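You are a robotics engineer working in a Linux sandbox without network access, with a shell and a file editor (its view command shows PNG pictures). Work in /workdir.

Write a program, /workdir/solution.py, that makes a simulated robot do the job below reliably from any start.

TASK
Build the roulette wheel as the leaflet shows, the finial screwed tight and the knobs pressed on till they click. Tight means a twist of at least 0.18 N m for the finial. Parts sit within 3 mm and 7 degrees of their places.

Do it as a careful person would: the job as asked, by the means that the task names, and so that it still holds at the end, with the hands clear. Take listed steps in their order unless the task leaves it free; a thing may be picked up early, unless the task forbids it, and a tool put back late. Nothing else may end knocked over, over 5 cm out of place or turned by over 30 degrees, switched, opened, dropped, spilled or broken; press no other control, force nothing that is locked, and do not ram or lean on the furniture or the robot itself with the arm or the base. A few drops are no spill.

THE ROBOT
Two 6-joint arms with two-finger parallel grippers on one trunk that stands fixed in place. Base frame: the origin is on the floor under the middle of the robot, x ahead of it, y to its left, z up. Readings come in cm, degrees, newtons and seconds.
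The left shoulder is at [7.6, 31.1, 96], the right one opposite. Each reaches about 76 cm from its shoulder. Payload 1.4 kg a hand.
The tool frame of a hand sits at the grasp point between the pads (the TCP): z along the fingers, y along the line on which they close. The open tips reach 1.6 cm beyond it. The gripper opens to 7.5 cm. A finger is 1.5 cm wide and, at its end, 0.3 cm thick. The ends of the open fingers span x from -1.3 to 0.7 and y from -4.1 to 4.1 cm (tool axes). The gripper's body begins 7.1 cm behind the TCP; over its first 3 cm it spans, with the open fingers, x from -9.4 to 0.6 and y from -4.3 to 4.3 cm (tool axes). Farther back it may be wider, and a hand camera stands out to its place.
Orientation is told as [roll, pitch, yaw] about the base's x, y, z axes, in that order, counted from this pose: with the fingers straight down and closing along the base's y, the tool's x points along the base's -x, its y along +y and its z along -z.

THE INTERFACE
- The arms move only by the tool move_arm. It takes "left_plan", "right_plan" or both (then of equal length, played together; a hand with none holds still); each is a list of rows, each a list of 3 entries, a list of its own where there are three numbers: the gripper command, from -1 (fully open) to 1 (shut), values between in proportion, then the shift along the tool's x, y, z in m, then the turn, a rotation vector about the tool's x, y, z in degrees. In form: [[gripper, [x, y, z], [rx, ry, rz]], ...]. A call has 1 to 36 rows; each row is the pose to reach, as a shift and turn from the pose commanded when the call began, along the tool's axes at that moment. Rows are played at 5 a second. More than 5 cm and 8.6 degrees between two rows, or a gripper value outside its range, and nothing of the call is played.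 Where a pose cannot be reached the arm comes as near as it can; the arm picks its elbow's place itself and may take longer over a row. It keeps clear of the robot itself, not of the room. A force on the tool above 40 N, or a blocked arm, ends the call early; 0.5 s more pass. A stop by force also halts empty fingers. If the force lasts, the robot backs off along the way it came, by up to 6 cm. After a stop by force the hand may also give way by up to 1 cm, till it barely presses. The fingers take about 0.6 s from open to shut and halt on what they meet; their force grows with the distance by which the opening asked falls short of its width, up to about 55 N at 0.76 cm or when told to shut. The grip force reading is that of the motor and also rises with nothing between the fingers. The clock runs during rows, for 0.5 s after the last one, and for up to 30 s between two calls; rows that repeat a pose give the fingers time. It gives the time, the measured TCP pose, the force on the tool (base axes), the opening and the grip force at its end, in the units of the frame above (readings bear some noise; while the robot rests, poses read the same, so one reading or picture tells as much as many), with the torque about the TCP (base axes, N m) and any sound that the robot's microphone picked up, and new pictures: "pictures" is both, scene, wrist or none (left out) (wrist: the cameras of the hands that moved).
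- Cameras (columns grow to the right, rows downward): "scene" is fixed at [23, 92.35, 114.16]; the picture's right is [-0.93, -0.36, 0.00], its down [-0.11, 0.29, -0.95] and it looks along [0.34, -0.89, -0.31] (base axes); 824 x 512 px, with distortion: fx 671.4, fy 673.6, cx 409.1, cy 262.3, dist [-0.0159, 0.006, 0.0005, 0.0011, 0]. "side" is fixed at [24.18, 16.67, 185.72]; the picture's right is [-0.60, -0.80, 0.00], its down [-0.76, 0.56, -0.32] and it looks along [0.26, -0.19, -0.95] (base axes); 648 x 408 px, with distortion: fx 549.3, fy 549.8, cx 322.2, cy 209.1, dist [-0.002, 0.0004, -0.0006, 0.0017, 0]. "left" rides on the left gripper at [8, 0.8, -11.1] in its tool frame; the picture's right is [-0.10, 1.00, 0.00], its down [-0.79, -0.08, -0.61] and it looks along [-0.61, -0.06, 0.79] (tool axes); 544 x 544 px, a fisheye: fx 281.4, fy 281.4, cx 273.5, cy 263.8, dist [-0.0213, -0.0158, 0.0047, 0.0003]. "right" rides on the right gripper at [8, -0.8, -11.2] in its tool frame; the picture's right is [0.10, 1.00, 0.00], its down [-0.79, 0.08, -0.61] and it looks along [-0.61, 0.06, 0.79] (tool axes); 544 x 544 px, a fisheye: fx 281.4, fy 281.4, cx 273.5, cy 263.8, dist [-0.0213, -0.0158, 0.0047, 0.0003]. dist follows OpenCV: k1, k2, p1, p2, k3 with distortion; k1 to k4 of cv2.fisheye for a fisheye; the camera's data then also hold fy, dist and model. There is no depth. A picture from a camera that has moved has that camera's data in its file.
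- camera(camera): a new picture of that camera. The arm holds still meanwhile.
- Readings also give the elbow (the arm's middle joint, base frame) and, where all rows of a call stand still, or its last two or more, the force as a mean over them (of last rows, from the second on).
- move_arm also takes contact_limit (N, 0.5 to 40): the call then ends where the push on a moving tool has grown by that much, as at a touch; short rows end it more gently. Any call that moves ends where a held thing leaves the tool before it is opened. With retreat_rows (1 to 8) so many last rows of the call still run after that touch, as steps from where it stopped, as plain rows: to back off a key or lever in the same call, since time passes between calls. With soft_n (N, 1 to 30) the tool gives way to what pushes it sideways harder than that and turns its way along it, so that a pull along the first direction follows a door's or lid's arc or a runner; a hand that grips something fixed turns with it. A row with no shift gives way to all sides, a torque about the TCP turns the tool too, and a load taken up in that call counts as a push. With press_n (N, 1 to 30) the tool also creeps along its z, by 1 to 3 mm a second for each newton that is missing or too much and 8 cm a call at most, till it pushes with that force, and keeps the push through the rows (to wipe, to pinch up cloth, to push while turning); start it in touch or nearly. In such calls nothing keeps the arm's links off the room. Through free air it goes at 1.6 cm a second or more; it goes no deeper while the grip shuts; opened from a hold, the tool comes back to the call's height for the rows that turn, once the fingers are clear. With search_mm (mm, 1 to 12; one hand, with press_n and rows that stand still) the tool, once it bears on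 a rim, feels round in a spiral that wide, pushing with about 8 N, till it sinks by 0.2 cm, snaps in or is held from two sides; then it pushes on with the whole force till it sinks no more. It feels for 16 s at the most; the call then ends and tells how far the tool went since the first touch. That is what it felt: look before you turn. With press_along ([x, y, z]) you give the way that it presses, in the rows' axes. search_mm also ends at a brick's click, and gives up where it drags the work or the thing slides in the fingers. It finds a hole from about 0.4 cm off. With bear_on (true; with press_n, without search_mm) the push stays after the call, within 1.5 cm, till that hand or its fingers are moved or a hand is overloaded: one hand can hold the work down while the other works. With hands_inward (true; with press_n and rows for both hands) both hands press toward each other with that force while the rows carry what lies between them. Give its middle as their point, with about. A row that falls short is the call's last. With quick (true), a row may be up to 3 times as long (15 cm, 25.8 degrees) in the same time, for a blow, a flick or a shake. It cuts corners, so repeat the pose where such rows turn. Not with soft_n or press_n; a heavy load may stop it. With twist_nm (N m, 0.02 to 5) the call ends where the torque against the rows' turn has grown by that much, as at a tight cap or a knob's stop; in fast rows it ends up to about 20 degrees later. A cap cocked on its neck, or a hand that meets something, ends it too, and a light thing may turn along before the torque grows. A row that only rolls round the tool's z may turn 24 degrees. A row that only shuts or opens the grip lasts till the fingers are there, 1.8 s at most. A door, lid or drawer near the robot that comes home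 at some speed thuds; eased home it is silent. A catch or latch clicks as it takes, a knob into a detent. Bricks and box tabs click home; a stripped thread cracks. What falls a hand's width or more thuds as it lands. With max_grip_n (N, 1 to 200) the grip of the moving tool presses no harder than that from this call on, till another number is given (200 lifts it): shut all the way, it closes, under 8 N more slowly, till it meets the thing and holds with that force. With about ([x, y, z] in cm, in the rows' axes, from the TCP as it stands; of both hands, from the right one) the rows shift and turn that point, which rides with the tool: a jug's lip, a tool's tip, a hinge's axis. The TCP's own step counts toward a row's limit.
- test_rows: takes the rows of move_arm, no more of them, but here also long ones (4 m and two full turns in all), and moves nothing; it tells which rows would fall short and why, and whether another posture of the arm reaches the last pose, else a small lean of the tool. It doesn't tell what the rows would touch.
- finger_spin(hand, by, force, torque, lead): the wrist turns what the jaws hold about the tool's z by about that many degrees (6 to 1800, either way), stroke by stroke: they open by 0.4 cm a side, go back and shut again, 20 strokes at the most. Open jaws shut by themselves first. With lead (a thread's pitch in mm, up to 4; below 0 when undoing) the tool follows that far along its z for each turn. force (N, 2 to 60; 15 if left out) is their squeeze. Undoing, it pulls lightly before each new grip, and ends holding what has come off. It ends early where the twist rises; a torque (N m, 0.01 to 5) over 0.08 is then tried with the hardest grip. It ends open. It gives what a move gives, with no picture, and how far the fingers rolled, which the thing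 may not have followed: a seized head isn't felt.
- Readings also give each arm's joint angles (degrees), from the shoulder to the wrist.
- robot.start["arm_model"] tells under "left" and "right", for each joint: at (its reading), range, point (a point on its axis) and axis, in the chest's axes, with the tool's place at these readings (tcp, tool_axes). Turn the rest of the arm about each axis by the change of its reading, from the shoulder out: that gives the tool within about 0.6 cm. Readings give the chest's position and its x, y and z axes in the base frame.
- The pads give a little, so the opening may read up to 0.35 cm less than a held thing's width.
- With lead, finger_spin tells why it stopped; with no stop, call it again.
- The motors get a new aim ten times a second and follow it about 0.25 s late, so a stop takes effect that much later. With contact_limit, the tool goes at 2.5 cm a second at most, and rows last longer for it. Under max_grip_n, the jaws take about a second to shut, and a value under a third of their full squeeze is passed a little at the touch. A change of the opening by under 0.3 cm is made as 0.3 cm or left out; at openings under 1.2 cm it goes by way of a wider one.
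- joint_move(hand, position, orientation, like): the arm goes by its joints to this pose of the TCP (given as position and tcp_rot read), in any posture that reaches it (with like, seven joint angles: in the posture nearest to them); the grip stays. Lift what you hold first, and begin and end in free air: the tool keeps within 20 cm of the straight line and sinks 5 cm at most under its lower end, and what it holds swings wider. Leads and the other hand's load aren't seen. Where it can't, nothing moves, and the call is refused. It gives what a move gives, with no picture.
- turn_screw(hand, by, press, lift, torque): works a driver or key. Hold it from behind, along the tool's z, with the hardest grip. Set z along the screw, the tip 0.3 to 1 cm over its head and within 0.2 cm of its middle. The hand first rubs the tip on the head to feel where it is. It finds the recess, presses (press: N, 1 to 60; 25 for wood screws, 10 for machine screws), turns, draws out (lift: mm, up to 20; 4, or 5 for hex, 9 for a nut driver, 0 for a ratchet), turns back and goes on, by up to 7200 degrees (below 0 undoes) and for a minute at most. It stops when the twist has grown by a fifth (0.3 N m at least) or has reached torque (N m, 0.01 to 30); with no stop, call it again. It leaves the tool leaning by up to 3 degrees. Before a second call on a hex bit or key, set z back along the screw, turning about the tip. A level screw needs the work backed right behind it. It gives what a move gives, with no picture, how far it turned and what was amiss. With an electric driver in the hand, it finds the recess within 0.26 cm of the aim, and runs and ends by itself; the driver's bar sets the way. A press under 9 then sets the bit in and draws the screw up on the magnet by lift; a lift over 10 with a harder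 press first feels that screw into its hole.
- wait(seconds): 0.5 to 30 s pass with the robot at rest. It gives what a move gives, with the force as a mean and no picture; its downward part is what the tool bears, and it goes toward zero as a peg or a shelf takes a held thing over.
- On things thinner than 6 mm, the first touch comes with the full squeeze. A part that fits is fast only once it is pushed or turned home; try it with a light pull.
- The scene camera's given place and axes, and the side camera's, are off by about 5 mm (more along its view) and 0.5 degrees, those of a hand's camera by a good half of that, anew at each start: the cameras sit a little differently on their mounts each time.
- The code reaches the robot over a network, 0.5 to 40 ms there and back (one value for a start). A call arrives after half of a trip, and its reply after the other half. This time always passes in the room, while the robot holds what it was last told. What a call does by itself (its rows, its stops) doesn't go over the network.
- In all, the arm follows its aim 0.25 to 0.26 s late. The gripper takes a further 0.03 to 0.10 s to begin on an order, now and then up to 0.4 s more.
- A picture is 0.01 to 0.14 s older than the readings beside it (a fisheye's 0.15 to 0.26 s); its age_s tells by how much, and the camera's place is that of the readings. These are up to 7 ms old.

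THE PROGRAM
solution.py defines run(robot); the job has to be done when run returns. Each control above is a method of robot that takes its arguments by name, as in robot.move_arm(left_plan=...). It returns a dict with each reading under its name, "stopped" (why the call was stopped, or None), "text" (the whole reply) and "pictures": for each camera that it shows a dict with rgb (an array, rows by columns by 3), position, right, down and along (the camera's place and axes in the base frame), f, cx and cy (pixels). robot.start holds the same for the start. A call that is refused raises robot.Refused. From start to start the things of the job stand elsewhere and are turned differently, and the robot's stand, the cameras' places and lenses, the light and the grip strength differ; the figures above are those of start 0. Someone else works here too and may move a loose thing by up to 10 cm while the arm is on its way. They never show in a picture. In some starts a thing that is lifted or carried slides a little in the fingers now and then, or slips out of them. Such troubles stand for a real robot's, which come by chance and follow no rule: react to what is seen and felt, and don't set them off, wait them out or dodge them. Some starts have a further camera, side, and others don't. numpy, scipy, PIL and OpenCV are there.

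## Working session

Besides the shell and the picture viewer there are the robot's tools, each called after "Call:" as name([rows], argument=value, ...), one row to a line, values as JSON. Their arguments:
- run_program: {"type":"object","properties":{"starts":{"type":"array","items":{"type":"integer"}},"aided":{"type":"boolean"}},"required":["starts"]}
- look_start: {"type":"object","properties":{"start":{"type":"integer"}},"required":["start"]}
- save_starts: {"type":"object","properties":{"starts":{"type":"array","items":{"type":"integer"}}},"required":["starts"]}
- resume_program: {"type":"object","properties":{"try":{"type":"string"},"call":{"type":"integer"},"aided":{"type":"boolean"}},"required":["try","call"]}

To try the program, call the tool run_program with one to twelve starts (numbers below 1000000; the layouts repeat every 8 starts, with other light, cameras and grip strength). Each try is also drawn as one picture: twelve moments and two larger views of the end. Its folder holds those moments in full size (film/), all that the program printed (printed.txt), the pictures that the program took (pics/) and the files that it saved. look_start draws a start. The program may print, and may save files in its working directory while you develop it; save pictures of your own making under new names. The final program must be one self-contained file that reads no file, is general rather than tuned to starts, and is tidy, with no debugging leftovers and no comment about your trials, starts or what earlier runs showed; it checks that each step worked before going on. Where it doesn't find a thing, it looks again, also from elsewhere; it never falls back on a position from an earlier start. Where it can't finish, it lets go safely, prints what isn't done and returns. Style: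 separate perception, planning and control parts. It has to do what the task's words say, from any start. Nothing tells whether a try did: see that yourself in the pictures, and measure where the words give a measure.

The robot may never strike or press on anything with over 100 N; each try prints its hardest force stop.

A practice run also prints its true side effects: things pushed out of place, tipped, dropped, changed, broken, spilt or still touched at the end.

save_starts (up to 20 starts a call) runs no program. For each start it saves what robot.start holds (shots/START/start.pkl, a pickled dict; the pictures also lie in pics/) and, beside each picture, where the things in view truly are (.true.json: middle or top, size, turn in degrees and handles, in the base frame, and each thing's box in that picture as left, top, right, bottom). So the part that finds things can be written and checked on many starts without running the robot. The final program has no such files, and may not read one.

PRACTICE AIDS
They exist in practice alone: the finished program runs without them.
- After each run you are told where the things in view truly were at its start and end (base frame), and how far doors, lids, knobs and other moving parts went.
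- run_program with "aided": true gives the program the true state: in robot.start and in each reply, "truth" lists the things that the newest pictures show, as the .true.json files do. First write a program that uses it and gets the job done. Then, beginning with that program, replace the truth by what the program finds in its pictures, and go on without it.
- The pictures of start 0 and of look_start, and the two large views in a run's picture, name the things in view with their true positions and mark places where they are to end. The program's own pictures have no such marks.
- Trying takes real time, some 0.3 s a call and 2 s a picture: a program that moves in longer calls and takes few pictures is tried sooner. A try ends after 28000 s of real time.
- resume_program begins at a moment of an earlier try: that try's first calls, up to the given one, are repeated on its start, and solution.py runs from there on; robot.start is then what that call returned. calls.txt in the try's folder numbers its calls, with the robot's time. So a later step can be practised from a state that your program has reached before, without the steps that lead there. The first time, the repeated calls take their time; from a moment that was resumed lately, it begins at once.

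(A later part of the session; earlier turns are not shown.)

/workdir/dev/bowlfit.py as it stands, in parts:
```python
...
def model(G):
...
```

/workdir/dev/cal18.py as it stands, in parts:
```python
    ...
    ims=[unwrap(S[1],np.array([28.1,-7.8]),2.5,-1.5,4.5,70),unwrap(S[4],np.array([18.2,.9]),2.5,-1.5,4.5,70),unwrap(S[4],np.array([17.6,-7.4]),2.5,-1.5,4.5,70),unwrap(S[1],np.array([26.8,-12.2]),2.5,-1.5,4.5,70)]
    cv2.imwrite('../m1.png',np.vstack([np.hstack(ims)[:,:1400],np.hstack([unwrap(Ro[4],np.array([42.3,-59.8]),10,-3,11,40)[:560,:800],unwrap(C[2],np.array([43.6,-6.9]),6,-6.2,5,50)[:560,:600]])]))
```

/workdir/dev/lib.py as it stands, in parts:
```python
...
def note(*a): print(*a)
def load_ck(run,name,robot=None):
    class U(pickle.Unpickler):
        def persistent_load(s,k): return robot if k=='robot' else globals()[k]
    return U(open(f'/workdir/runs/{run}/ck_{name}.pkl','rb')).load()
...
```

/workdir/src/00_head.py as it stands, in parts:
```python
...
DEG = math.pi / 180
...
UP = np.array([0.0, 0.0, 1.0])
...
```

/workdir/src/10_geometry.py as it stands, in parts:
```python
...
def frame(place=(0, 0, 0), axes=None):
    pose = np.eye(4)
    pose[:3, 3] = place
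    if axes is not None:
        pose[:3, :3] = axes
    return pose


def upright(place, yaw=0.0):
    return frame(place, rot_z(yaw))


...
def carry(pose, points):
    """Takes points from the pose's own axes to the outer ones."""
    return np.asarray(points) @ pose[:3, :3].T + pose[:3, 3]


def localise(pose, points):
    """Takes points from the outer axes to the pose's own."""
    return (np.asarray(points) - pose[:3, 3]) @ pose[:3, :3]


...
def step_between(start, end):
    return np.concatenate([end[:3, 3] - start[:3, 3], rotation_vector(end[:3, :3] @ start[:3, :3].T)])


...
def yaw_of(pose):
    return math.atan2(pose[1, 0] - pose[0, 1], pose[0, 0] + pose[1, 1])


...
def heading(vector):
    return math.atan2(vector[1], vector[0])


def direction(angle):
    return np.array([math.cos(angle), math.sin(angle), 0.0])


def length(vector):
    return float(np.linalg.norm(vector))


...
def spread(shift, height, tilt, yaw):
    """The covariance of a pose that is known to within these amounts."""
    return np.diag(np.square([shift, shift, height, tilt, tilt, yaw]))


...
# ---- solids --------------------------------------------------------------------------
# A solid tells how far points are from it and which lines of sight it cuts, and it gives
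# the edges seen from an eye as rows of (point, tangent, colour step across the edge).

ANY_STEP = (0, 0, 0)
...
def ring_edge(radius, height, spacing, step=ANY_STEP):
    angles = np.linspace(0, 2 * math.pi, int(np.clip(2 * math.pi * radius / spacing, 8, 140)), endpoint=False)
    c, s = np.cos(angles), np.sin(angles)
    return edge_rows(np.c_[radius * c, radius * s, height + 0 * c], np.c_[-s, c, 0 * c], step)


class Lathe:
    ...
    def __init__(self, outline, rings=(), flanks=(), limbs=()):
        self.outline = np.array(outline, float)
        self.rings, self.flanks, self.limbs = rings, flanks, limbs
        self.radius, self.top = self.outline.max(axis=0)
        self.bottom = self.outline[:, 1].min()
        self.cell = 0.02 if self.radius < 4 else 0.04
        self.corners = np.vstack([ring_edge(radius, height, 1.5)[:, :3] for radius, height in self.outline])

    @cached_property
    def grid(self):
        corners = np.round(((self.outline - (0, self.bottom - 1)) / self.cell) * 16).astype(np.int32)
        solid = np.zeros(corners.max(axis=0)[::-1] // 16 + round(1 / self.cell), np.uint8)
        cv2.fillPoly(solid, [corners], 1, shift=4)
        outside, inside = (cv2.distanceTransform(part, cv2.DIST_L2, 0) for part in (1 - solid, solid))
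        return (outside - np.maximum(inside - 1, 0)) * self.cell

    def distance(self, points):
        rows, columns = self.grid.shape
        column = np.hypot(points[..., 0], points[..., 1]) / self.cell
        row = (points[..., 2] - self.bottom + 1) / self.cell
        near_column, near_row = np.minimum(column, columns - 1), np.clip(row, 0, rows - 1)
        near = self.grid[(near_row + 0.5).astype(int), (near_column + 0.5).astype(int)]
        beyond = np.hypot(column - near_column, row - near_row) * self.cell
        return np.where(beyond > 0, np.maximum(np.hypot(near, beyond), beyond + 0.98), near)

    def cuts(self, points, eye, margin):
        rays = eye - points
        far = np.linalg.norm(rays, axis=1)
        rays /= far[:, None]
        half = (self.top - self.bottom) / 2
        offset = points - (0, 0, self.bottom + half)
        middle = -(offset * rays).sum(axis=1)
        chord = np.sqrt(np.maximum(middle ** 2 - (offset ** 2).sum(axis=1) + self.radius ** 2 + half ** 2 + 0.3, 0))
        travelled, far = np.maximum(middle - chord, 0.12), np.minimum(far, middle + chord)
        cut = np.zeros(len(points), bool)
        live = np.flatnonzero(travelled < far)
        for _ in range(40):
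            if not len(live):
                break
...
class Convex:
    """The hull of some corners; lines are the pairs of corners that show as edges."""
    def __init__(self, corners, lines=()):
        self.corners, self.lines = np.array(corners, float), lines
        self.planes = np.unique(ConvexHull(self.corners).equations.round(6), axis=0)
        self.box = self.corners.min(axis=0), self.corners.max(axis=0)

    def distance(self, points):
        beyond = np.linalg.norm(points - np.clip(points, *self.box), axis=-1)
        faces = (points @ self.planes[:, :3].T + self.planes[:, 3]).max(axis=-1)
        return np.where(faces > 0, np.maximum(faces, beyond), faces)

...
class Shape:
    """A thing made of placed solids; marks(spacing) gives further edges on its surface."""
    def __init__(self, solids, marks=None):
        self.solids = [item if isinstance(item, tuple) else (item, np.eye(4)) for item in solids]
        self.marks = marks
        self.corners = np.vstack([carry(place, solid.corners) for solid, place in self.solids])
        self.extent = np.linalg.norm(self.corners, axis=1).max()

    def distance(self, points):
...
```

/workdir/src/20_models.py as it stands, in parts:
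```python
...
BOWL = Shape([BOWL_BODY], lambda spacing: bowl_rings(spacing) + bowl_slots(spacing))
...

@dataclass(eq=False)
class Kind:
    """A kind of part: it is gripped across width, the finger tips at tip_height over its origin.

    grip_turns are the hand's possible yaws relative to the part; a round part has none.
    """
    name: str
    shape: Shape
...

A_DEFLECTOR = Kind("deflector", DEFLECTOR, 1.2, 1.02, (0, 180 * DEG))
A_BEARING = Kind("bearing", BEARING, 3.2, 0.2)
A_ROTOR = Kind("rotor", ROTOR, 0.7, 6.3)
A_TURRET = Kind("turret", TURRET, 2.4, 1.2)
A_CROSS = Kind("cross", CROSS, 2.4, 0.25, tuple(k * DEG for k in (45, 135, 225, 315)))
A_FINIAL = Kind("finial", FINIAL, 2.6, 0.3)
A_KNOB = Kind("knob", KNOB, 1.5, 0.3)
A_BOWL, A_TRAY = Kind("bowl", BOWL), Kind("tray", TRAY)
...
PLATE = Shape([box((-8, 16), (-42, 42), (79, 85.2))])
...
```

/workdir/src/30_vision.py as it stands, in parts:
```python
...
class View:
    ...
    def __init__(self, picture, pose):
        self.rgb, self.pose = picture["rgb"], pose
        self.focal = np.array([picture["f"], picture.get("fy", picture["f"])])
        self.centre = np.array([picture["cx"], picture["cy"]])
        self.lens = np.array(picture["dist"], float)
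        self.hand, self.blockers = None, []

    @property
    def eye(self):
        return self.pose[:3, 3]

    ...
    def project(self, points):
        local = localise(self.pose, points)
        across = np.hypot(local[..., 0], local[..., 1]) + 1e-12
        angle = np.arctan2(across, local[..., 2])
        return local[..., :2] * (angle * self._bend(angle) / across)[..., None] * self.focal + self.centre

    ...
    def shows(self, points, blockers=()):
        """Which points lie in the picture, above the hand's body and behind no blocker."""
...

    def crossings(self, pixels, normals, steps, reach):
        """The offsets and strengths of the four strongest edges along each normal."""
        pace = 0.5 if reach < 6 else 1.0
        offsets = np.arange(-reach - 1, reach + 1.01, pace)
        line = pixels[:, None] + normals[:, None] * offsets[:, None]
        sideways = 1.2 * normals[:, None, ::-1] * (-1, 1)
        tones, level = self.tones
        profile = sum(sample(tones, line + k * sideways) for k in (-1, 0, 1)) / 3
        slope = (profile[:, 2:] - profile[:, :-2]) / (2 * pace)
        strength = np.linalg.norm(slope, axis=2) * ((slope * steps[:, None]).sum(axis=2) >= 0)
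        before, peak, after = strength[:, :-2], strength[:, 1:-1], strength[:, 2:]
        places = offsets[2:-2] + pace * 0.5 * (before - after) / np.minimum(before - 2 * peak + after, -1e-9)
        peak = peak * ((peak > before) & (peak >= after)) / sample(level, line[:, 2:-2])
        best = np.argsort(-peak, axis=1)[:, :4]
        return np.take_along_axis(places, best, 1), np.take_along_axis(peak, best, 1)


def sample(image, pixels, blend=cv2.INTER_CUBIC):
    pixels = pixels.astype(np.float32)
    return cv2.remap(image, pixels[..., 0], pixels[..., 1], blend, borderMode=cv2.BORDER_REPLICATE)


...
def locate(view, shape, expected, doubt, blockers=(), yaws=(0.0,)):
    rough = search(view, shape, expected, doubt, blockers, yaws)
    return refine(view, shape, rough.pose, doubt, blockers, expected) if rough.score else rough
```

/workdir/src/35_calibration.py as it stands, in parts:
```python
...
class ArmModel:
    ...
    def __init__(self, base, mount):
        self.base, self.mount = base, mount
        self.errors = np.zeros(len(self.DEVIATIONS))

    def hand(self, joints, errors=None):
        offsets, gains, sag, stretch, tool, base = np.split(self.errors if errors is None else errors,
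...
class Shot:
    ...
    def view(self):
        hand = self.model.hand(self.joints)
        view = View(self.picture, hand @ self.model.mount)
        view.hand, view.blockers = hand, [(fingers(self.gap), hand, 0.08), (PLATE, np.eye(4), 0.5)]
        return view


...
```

View /workdir/m1.png

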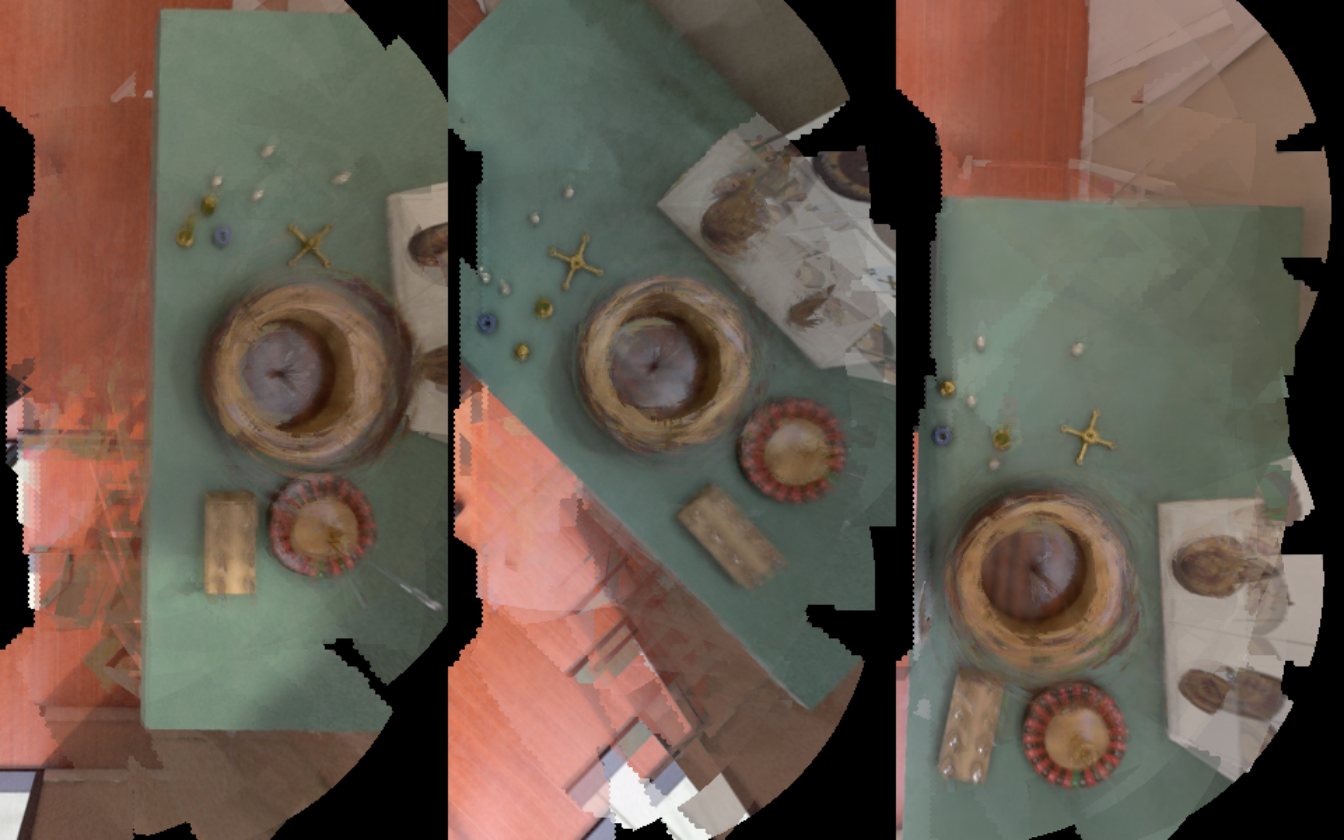

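```bash
cd /workdir; python - <<'E'
import re
p='src/10_geometry.py'; s=open(p).read()
s=s.replace('''        self.corners = np.vstack([ring_edge(radius, height, 1.5)[:, :3] for radius, height in self.outline])
''','''        self.corners = np.vstack([ring_edge(radius, height, 1.5)[:, :3] for radius, height in self.outline])
        self.lumps = [np.vstack([ring_edge(radius, height, 0.3 + radius / 8)[:, :3] for radius, height in pair])
                      for pair in zip(self.outline, self.outline[1:]) if pair[1][1] > pair[0][1]]
''')
s=s.replace('''        self.box = self.corners.min(axis=0), self.corners.max(axis=0)
''','''        self.box, self.lumps = (self.corners.min(axis=0), self.corners.max(axis=0)), [self.corners]
''')
s=s.replace('''        self.extent = np.linalg.norm(self.corners, axis=1).max()
''','''        self.lumps = [carry(place, lump) for solid, place in self.solids for lump in solid.lumps]
        self.extent = np.linalg.norm(self.corners, axis=1).max()
''')
s=s.replace('''# A solid tells how far points are from it and which lines of sight it cuts, and it gives
# the edges seen from an eye as rows of (point, tangent, colour step across the edge).''','''# A solid tells how far points are from it and which lines of sight it cuts, and it gives
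# the edges seen from an eye as rows of (point, tangent, colour step across the edge).
# Its lumps are sets of points whose hulls together make up its silhouette.''')
open(p,'w').write(s)
p='src/30_vision.py'; s=open(p).read()
s=s.replace('''        self.hand, self.blockers = None, []
''','''        self.hand, self.blockers, self.cloth = None, [], None
''')
s=s.replace('''    def crossings(self''','''    @cached_property
    def hues(self):
        """Red and blue relative to green, and green itself, all as logarithms."""
        logs = np.log(cv2.GaussianBlur(self.rgb.astype(np.float32), (0, 0), 0.9) + 8)
        return cv2.transform(logs, np.float32([[1, -1, 0], [0, -1, 1], [0, 1, 0]]))

    @cached_property
    def oddness(self):
        """From 0 to 1, how unlike the table top round about each pixel is."""
        coarse = cv2.resize(self.hues, None, fx=0.25, fy=0.25, interpolation=cv2.INTER_AREA)
        usual = np.float32([*self.cloth, 0])
        for _ in range(4):
            like = np.exp(-np.square(coarse[..., :2] - usual[:2]).sum(axis=2, keepdims=True) / 0.012) + 1e-12
            usual = (like * coarse).sum(axis=(0, 1)) / like.sum()
            usual[:2] = np.clip(usual[:2], self.cloth - 0.08, self.cloth + 0.08)
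        like = np.exp(-np.square(coarse[..., :2] - usual[:2]).sum(axis=2) / 0.025)
        local = cv2.GaussianBlur(like[..., None] * coarse, (0, 0), 5) + 0.02 * usual
        local /= cv2.GaussianBlur(like, (0, 0), 5)[..., None] + 0.02
        change = self.hues - cv2.resize(local, self.hues.shape[1::-1])
        far = np.square(change[..., :2] / 0.13).sum(axis=2) + np.square(np.maximum(change[..., 2], 0) / 0.35)
        return far ** 2 / (1 + far ** 2)

    def crossings(self''')
open(p,'w').write(s)
p='src/35_calibration.py'; s=open(p).read()
s=s.replace('''        self.errors = np.zeros(len(self.DEVIATIONS))
''','''        self.errors = np.zeros(len(self.DEVIATIONS))
        self.cloth = None
''')
s=s.replace('''(PLATE, np.eye(4), 0.5)]
        return view''','''(PLATE, np.eye(4), 0.5)]
        view.cloth = self.model.cloth
        return view''')
open(p,'w').write(s)
E
cat > src/37_table.py <<'E'
# ---- what lies on the table ----------------------------------------------------------

def cloth_colour(views, bowl):
    """The hue of the table top, taken from round the bowl."""
    ring = carry(bowl, np.vstack([ring_edge(radius, 0, 1)[:, :3] for radius in (17, 19, 21)]))
    hues = np.vstack([sample(view.hues, view.project(ring)[None])[0][view.shows(ring, [(BOWL, bowl, 1.0)]), :2]
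                      for view in views])
    some = hues[::1 + len(hues) // 600]
    near = np.linalg.norm(hues[:, None] - some, axis=2) < 0.08
    return hues[near[:, near.sum(axis=0).argmax()]].mean(axis=0)


def silhouette(view, shape, pose):
    """The mask of a shape in a view, and the pixel of the mask's corner."""
    lumps = [view.project(carry(pose, lump)) for lump in shape.lumps]
    corner = np.floor(np.min([lump.min(axis=0) for lump in lumps], axis=0)).astype(int)
    size = np.ceil(np.max([lump.max(axis=0) for lump in lumps], axis=0)).astype(int) - corner + 1
    mask = np.zeros(size[::-1] * 2, np.uint8)
    for lump in lumps:
        cv2.fillConvexPoly(mask, cv2.convexHull(np.round((lump - corner + 0.25) * 32).astype(np.int32)), 255, shift=4)
    return cv2.resize(mask, size, interpolation=cv2.INTER_AREA).astype(np.float32) / 255, corner


def cover(view, shape, pose, play=0.0):
    """Lays a silhouette, with some play, on what is not table.

    Gives the area in cm2 that this explains, less the table it would hide, and its share of the silhouette.
    """
    mask, corner = silhouette(view, shape, pose)
    scale = view.focal[0] / length(view.eye - pose[:3, 3])
    reach = round(play * scale)
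    size = np.add(mask.shape[::-1], 2 * reach)
    patch = cv2.getRectSubPix(view.oddness.astype(np.float32), size, corner - reach + (size - 1) / 2)
    gain = float(cv2.matchTemplate(2 * patch - 1, mask, cv2.TM_CCORR).max())
    return gain / scale ** 2, gain / mask.sum()


class TableMap:
    """The table from above, as most views agree on it."""

    PACE, CORNER, SIZE = 0.25, np.array([14.0, -84.0]), (304, 672)

    def __init__(self, views, height, blockers):
        self.views, self.height = views, height
        self.points = self.place(np.dstack(np.meshgrid(*map(np.arange, self.SIZE))))
        layers = np.array([self._layer(view, blockers) for view in views])
        count = np.isfinite(layers).sum(axis=0)
        self.seen = count > 0
        self.odd = np.take_along_axis(np.sort(layers, axis=0), (0.4 * count).astype(int)[None], 0)[0]
        self.odd[~self.seen] = 0.5
        self.bare = self.odd < 0.4
        wide = cv2.morphologyEx(self.bare.astype(np.uint8), cv2.MORPH_OPEN, disc(2.5 / self.PACE))
        _, labels, stats, _ = cv2.connectedComponentsWithStats(wide)
        areas = stats[1:, cv2.CC_STAT_AREA]
        top = np.zeros_like(wide)
        if len(areas):
            large = np.isin(labels, 1 + np.flatnonzero(areas > 0.15 * areas.max())).astype(np.uint8)
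            cv2.fillConvexPoly(top, cv2.convexHull(cv2.findNonZero(large)), 1)
        self.top = top > 0

    def place(self, cells):
        level = self.CORNER + self.PACE * np.asarray(cells)
        return np.concatenate([level, np.full_like(level[..., :1], self.height)], axis=-1)

    def _layer(self, view, blockers):
        points = self.points + 0.5 * UP
        coarse = points[2::4, 2::4]
        seen = np.linalg.norm(coarse - view.eye, axis=2) < 62
        seen[seen] = view.shows(coarse[seen], blockers)
        seen = cv2.resize(seen.astype(np.uint8), self.SIZE, interpolation=cv2.INTER_NEAREST) > 0
        return np.where(seen, sample(view.oddness, view.project(points), cv2.INTER_LINEAR), np.inf)

    def under(self, shape, pose, margin):
        """The cells below a shape."""
        mask = np.zeros(self.SIZE[::-1], np.uint8)
        for lump in shape.lumps:
            cells = (carry(pose, lump)[:, :2] - self.CORNER) / self.PACE
            cv2.fillConvexPoly(mask, cv2.convexHull(np.round(cells).astype(np.int32)), 1)
        return cv2.dilate(mask, disc(margin / self.PACE)) > 0

    def best_fit(self, shape, yaws, taken):
        """Where the footprint of a large shape fits best; gives the pose and how well, up to 1."""
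        signs = np.where(taken, 0, 2 * self.odd - 1).astype(np.float32)
        middle, half = self.points[100, 100], round((shape.extent + 3) / self.PACE)
        best = (None, -np.inf)
        for yaw in yaws:
            inner, edge, outer = (self.under(shape, upright(middle, yaw), margin)[100 - half:101 + half, 100 - half:101 + half]
                                  for margin in (0, 0.5, 1.75))
            kernel = inner / inner.sum() - (outer & ~edge) / (outer & ~edge).sum()
            fit = np.where(self.top, cv2.filter2D(signs, -1, kernel.astype(np.float32)) / 2, -1)
            at = np.unravel_index(fit.argmax(), fit.shape)
            if fit[at] > best[1]:
                best = (upright(self.points[at], yaw), float(fit[at]))
        return best

    def spots(self, taken):
        """The middles of small patches that are not table, the most marked first."""
        odd = np.where(taken | ~self.seen, 0, self.odd).astype(np.float32)
        marked = cv2.GaussianBlur(odd, (0, 0), 0.6 / self.PACE)
        around = cv2.blur(np.where(self.seen & ~taken, self.odd, 0).astype(np.float32), (29, 29))
        near_top = cv2.dilate(self.top.astype(np.uint8), disc(1 / self.PACE)) > 0
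        peaks = (marked >= cv2.dilate(marked, disc(1.3 / self.PACE))) & (marked > 0.3) & (marked > around + 0.2)
        peaks &= near_top & (around < 0.55)
        return self.points[peaks][np.argsort(-marked[peaks])]

    def screens(self, taken, centre):
        """Large things other than the parts, such as the leaflet, as tall shapes that lean away from a centre."""
        odd = (self.top & self.seen & ~self.bare & ~taken).astype(np.uint8)
        count, labels = cv2.connectedComponents(cv2.morphologyEx(odd, cv2.MORPH_OPEN, disc(4 / self.PACE)))
        found = []
        for label in range(1, count):
            foot = self.place(cv2.boxPoints(cv2.minAreaRect(cv2.findNonZero((labels == label).astype(np.uint8)))))
            middle = foot.mean(axis=0)
            away = direction(heading(middle - centre))
            found.append((Shape([Convex(np.vstack([foot, foot + 9 * away + 26 * UP]) - middle)]), frame(middle)))
        return found


def disc(radius):
    return cv2.getStructuringElement(cv2.MORPH_ELLIPSE, (2 * round(radius) + 1,) * 2)


def best_views(views, point, blockers, count):
    """The nearest views that show all round a point."""
    round_about = point + np.array([[1.5, 0, 0], [-1.5, 0, 0], [0, 1.5, 0], [0, -1.5, 0], [0, 0, 3]])
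    clear = [view for view in views if view.shows(round_about, blockers).sum() >= 4]
    return sorted(clear, key=lambda view: length(view.eye - point))[:count]


def mean_place(views, shape, pose, doubt, blockers):
    """An upright pose averaged over the views in which the shape is found."""
    matches = [locate(view, shape, pose, doubt, blockers) for view in views]
    steps = [step_between(pose, match.pose) for match in matches if match.score > 0.7]
    step = np.median(steps, axis=0) if steps else np.zeros(6)
    return upright(pose[:3, 3] + step[:3] * (1, 1, 0), yaw_of(pose) + step[5])


def find_things(table, known):
    """The tray and the parts that stand on the mapped table, besides the known things."""
    found, taken = [], np.zeros_like(table.seen)

    def accept(kind, pose, views, blockers):
        found.append(Thing(kind, mean_place(views, kind.shape, pose, spread(0.5, 0.15, 0.3 * DEG, 3 * DEG), blockers)))
        taken[table.under(kind.shape, found[-1].pose, 0.8)] = True

    def blockers():
        return [(thing.kind.shape, thing.pose, 0.2) for thing in known + found]

    for thing in known:
        taken |= table.under(thing.kind.shape, thing.pose, 0.8)
    for kind, yaws in ((A_ROTOR, [0]), (A_TRAY, range(0, 180, 6)), (A_CROSS, range(0, 90, 6))):
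        if all(thing.kind is not kind for thing in known):
            pose, fit = table.best_fit(kind.shape, np.multiply(yaws, DEG), taken)
            note(kind.name, fit)
            if fit > 0.62:
                accept(kind, pose, best_views(table.views, pose[:3, 3] + UP, blockers(), 4), blockers())
    for spot in table.spots(taken):
        views = best_views(table.views, spot, blockers(), 4)
        if views and all(thing.kind.shape.distance(localise(thing.pose, spot + 0.5 * UP)) > 0.8 for thing in known + found):
            fits = {kind: np.mean([cover(view, kind.shape, upright(spot), 0.8) for view in views], axis=0)
                    for kind in (A_BEARING, A_TURRET, A_FINIAL, A_KNOB)}
            kind = max(fits, key=lambda kind: fits[kind][0])
            note(spot[:2], len(views), kind.name, np.array(list(fits.values())).T.tolist().__class__ and np.array(list(fits.values())).T.ravel())
            if fits[kind][1] > 0.45:
                accept(kind, upright(spot), views, blockers())
    return found, taken
E
python - <<'E'
p='/workdir/src/70_cell.py'; s=open(p).read()
t='''@dataclass(eq=False)
class Thing:
    kind: Kind
    pose: np.ndarray


'''
open(p,'w').write(s.replace(t,''))
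p='/workdir/src/20_models.py'; s=open(p).read()
open(p,'w').write(s.replace('A_DEFLECTOR = Kind',t+'A_DEFLECTOR = Kind'))
E
cd dev; cat > t7.py <<'E'
exec(open('lib.py').read())
runs=['038_start104','038_start105','038_start106','038_start109','038_start110','038_start111']
ims=[]; V='-v' in sys.argv
if not V: note=lambda *a:0
for r in runs[:2] if V else runs:
    c=load_ck(r,'survey'); t=time.time(); B=c.bowl.pose
    for a in c.arms: a.model.cloth=None; a.model.cloth=cloth_colour([s.view() for s in c.overview if s.model is a.model],B)
    T=TableMap([s.view() for s in c.overview],c.table,[(BOWL,B,.5)]); t1=time.time()
    F,taken=find_things(T,[c.bowl]); S=T.screens(taken,B[:3,3])
    print(r,[a.model.cloth for a in c.arms],'%.1f %.1f'%(t1-t,time.time()-t1),[(f.kind.name[:3],*f.pose[:2,3].round(1).tolist()) for f in F],len(S))
    im=cv2.cvtColor((T.odd*200).astype(np.uint8),cv2.COLOR_GRAY2BGR); im[~T.top,0]=90
    for f in F: cv2.putText(im,f.kind.name[:2],tuple(((f.pose[:2,3]-T.CORNER)/.25).astype(int).tolist()),0,.4,(0,0,255))
    for s,p in S: cv2.polylines(im,[((carry(p,s.corners[:4])[:,:2]-T.CORNER)/.25).astype(np.int32)],True,(0,255,0))
    ims.append(im[20:-60,:270])
cv2.imwrite('../m1.png',np.hstack(ims))
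E
python t7.py -v; python t7.py
```

```text
rotor 0.8423665165901184
tray 0.9178193807601929
cross 0.9411526918411255
[43.  27.5] 4 turret [ 8.11 10.99  7.02  2.72  0.93  0.99  0.99  1.  ]
[47.25 33.25] 4 finial [6.21 5.85 7.02 2.8  0.74 0.52 0.97 1.  ]
[49.75 27.75] 4 bearing [4.16 1.06 3.72 2.26 0.48 0.1  0.52 0.79]
[81.5  15.25] 4 turret [6.26 9.46 6.45 2.72 0.86 0.84 0.86 0.88]
[87.  -5.5] 4 turret [4.28 7.09 4.83 2.14 0.63 0.65 0.66 0.69]
[82.25 11.25] 3 turret [6.21 9.43 6.34 2.66 0.85 0.84 0.85 0.86]
[48.5  37.25] 4 knob [-1.26 -2.91  0.26  2.28 -0.1  -0.26  0.03  0.82]
[70.75 38.  ] 4 knob [-1.43 -4.55 -1.36  2.13 -0.19 -0.41 -0.18  0.7 ]
[55.75 35.  ] 4 knob [-2.34 -5.49 -1.52  2.16 -0.28 -0.48 -0.21  0.74]
[57.75 43.  ] 4 knob [-2.3  -5.28 -1.46  2.15 -0.28 -0.46 -0.2   0.73]
[79.75 -4.5 ] 2 turret [2.57 6.23 3.48 1.37 0.34 0.54 0.46 0.44]
[ 88.25 -38.5 ] 4 knob [ -5.9  -10.07  -6.61  -2.94  -0.86  -0.92  -0.9   -0.94]
038_start104 [array([-0.13, -0.18], dtype=float32), array([-0.14, -0.15], dtype=float32)] 1.7 2.9 [('rot', 66.6, -23.7), ('tra', 50.8, -27.2), ('cro', 65.4, 26.1), ('tur', 43.1, 27.6), ('fin', 47.2, 33.2), ('bea', 49.6, 27.5), ('tur', 81.5, 15.2), ('tur', 87.0, -5.5), ('tur', 82.2, 11.2), ('kno', 48.4, 37.5), ('kno', 70.6, 37.9), ('kno', 55.6, 35.0), ('kno', 57.5, 42.8), ('tur', 79.8, -4.5)] 2
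rotor 0.8422786593437195
tray 0.9008648991584778
cross 0.9721364378929138
[27.   14.75] 4 turret [ 8.79 10.46  6.72  2.49  0.97  0.99  1.    1.  ]
[23.  7.] 4 finial [6.21 5.22 6.5  2.41 0.7  0.54 0.98 1.  ]
[17.   12.25] 4 bearing [5.81 5.06 4.82 2.04 0.64 0.51 0.72 0.83]
[72.25 43.25] 4 turret [2.32 2.55 2.41 1.43 0.35 0.23 0.33 0.46]
[68.   43.75] 4 turret [4.48 5.69 4.43 2.3  0.62 0.5  0.6  0.75]
[79. 15.] 4 turret [2.91 3.09 2.46 1.23 0.41 0.28 0.34 0.4 ]
[85.75  6.75] 4 finial [1.17 1.59 1.59 0.98 0.18 0.15 0.21 0.31]
[71.25 33.75] 4 turret [3.33 3.64 3.18 1.5  0.47 0.32 0.42 0.48]
[14.   18.75] 1 turret [3.44 4.28 3.79 1.93 0.52 0.4  0.53 0.63]
[20.25 18.25] 4 knob [-3.51 -4.64 -1.28  2.03 -0.38 -0.44 -0.19  0.83]
[16.75 20.25] 4 knob [-2.17 -3.41 -1.33  1.96 -0.23 -0.31 -0.19  0.75]
[31.25 35.5 ] 4 knob [-3.21 -5.41 -1.5   2.09 -0.36 -0.49 -0.21  0.78]
[25.25 30.75] 4 knob [-3.05 -4.81 -1.63  1.93 -0.34 -0.45 -0.24  0.75]
[ 89.  -24.5] 4 knob [-6.65 -7.86 -6.34 -3.04 -0.98 -0.71 -0.86 -0.98]
038_start105 [array([-0.21, -0.08], dtype=float32), array([-0.17, -0.09], dtype=float32)] 1.8 4.1 [('rot', 70.7, -10.4), ('tra', 59.7, -25.7), ('cro', 32.8, 22.9), ('tur', 27.0, 14.7), ('fin', 23.1, 6.9), ('bea', 17.1, 11.9), ('tur', 68.3, 44.8), ('kno', 20.2, 18.0), ('kno', 16.7, 20.2), ('kno', 31.3, 35.1), ('kno', 25.4, 30.5)] 2
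038_start104 [array([-0.13, -0.18], dtype=float32), array([-0.14, -0.15], dtype=float32)] 1.9 4.3 [('rot', 66.6, -23.7), ('tra', 50.8, -27.2), ('cro', 65.4, 26.1), ('tur', 43.1, 27.6), ('fin', 47.2, 33.2), ('bea', 49.6, 27.5), ('tur', 81.5, 15.2), ('tur', 87.0, -5.5), ('tur', 82.2, 11.2), ('kno', 48.4, 37.5), ('kno', 70.6, 37.9), ('kno', 55.6, 35.0), ('kno', 57.5, 42.8), ('tur', 79.8, -4.5)] 2
038_start105 [array([-0.21, -0.08], dtype=float32), array([-0.17, -0.09], dtype=float32)] 1.7 3.3 [('rot', 70.7, -10.4), ('tra', 59.7, -25.7), ('cro', 32.8, 22.9), ('tur', 27.0, 14.7), ('fin', 23.1, 6.9), ('bea', 17.1, 11.9), ('tur', 68.3, 44.8), ('kno', 20.2, 18.0), ('kno', 16.7, 20.2), ('kno', 31.3, 35.1), ('kno', 25.4, 30.5)] 2
038_start106 [array([-0.09, -0.16], dtype=float32), array([-0.15, -0.11], dtype=float32)] 1.3 3.5 [('rot', 41.3, -60.6), ('tra', 23.3, -59.0), ('cro', 44.2, -8.1), ('tur', 28.8, -8.6), ('bea', 19.0, 0.5), ('tur', 71.8, -69.5), ('tur', 14.0, -9.5), ('bea', 18.3, -8.0), ('kno', 42.0, 7.0), ('tur', 81.2, -5.0), ('kno', 27.4, -13.1), ('kno', 23.4, -1.9), ('kno', 25.0, 8.5), ('bea', 14.0, -21.0), ('tur', 82.5, 4.2)] 2
038_start109 [array([-0.15, -0.16], dtype=float32), array([-0.12, -0.22], dtype=float32)] 1.4 3.4 [('rot', 42.9, -58.2), ('tra', 25.4, -57.4), ('cro', 45.2, -6.1), ('tur', 28.9, -11.9), ('tur', 81.0, 11.2), ('fin', 19.4, -11.8), ('tur', 81.0, 22.0), ('tur', 80.8, -7.2), ('bea', 24.1, -5.5), ('kno', 16.5, -5.3), ('kno', 30.4, -2.8), ('kno', 24.4, 1.4), ('kno', 44.1, 7.4), ('tur', 77.2, -1.2), ('bea', 42.0, -68.5)] 2
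038_start110 [array([-0.14, -0.16], dtype=float32), array([-0.19, -0.15], dtype=float32)] 1.4 2.9 [('rot', 70.6, -14.0), ('tra', 56.9, -26.3), ('cro', 33.9, 28.6), ('tur', 26.1, 14.7), ('fin', 19.8, 2.7), ('bea', 21.6, 11.7), ('tur', 72.5, 42.0), ('kno', 19.0, 16.7), ('kno', 17.4, 21.0), ('kno', 24.2, 18.2), ('kno', 21.3, 33.9), ('tur', 87.2, -44.5)] 1
038_start111 [array([-0.2 , -0.08], dtype=float32), array([-0.18, -0.1 ], dtype=float32)] 1.3 3.9 [('rot', 42.0, -59.1), ('tra', 22.7, -59.0), ('cro', 39.3, -7.8), ('tur', 29.0, -8.0), ('fin', 18.0, -1.2), ('tur', 79.1, 3.5), ('tur', 79.5, -0.5), ('tur', 81.0, -57.8), ('bea', 18.3, -9.6), ('tur', 81.2, 19.2), ('kno', 38.8, 2.4), ('kno', 31.3, 3.4), ('kno', 31.7, 7.5), ('tur', 80.2, -48.8), ('kno', 26.2, -3.4), ('tur', 14.0, -9.8)] 2
```

View /workdir/m1.png

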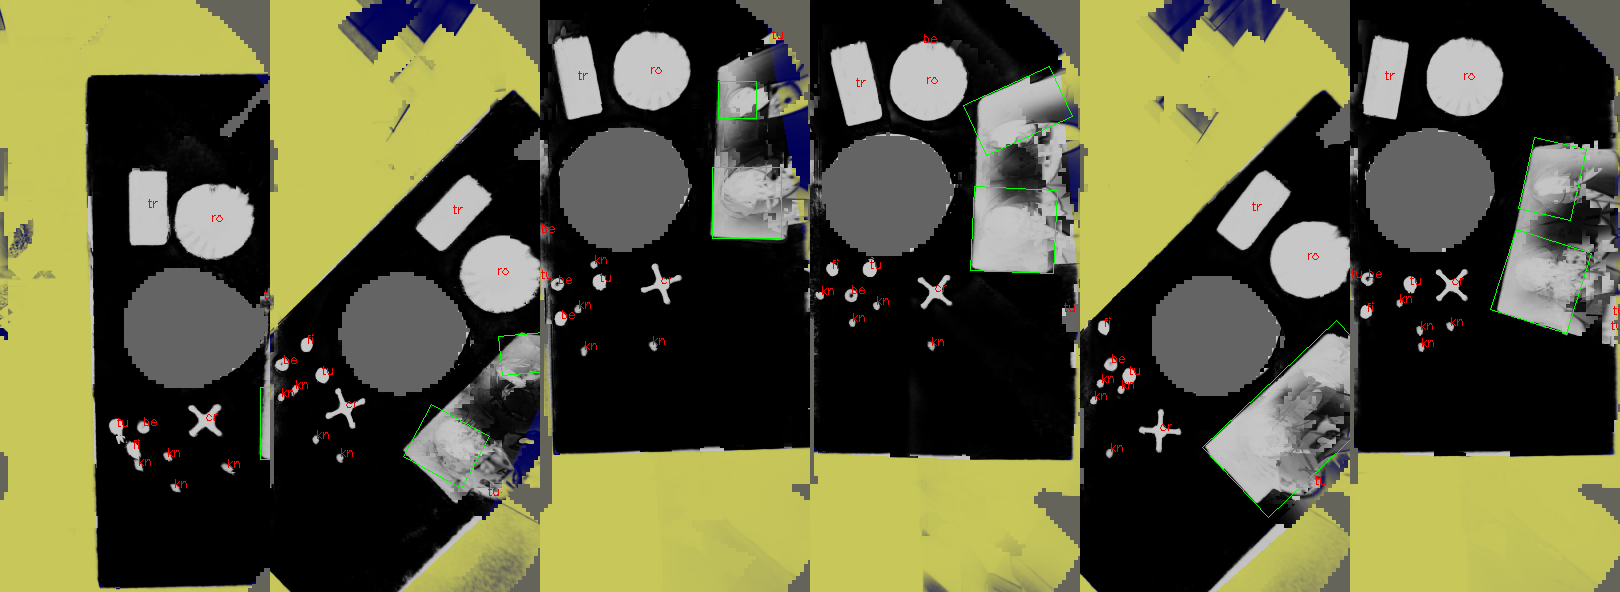

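```bash
cd /workdir; wc -l src/*; ls dev runs | head -120
```

```text
   22 src/00_head.py
  277 src/10_geometry.py
  209 src/20_models.py
  215 src/30_vision.py
  181 src/35_calibration.py
  166 src/37_table.py
  111 src/50_space.py
   38 src/52_grasps.py
   35 src/55_views.py
  114 src/60_arm.py
   59 src/70_cell.py
 1427 total
dev:
ba.py
ba_finger.py
base0.py
base1.py
bl.py
bowl18.pkl
bowlfit.py
build.sh
cal18.py
camlib.py
core0.py
cu.py
err18.pkl
errfit.py
errfit2.py
exp.py
exp2.py
finger3d.py
fit_rotor.py
fit_tray.py
hull.py
kin18.pkl
kin_probe.py
lib.py
mont.py
plate.py
plate2.py
probe_an.py
stiff.py
t1.py
t2.py
t3.py
t4.py
t5.py
t6.py
t7.py
t_kin.py
t_kin2.py
t_mount.py
t_spot.py
tail.py
v1.py

runs:
002_start2
003_start2
004_start10
005_start2
006_start18
007_start18
008_start18
009_start19
009_start20
010_start18
011_start18
011_start24
012_start18
012_start24
013_start18
014_start18
015_start18
016_start18
017_start24
018_start18
019_start18
020_start18
021_start18
022_start18
023_start18
024_start18
025_start18
026_start18
027_start18
028_start18
029_start18
030_start18
031_start18
032_start18
033_start18
034_start18
035_start18
036_start24
037_start24
038_start104
038_start105
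038_start106
038_start107
038_start108
038_start109
038_start110
038_start111
```

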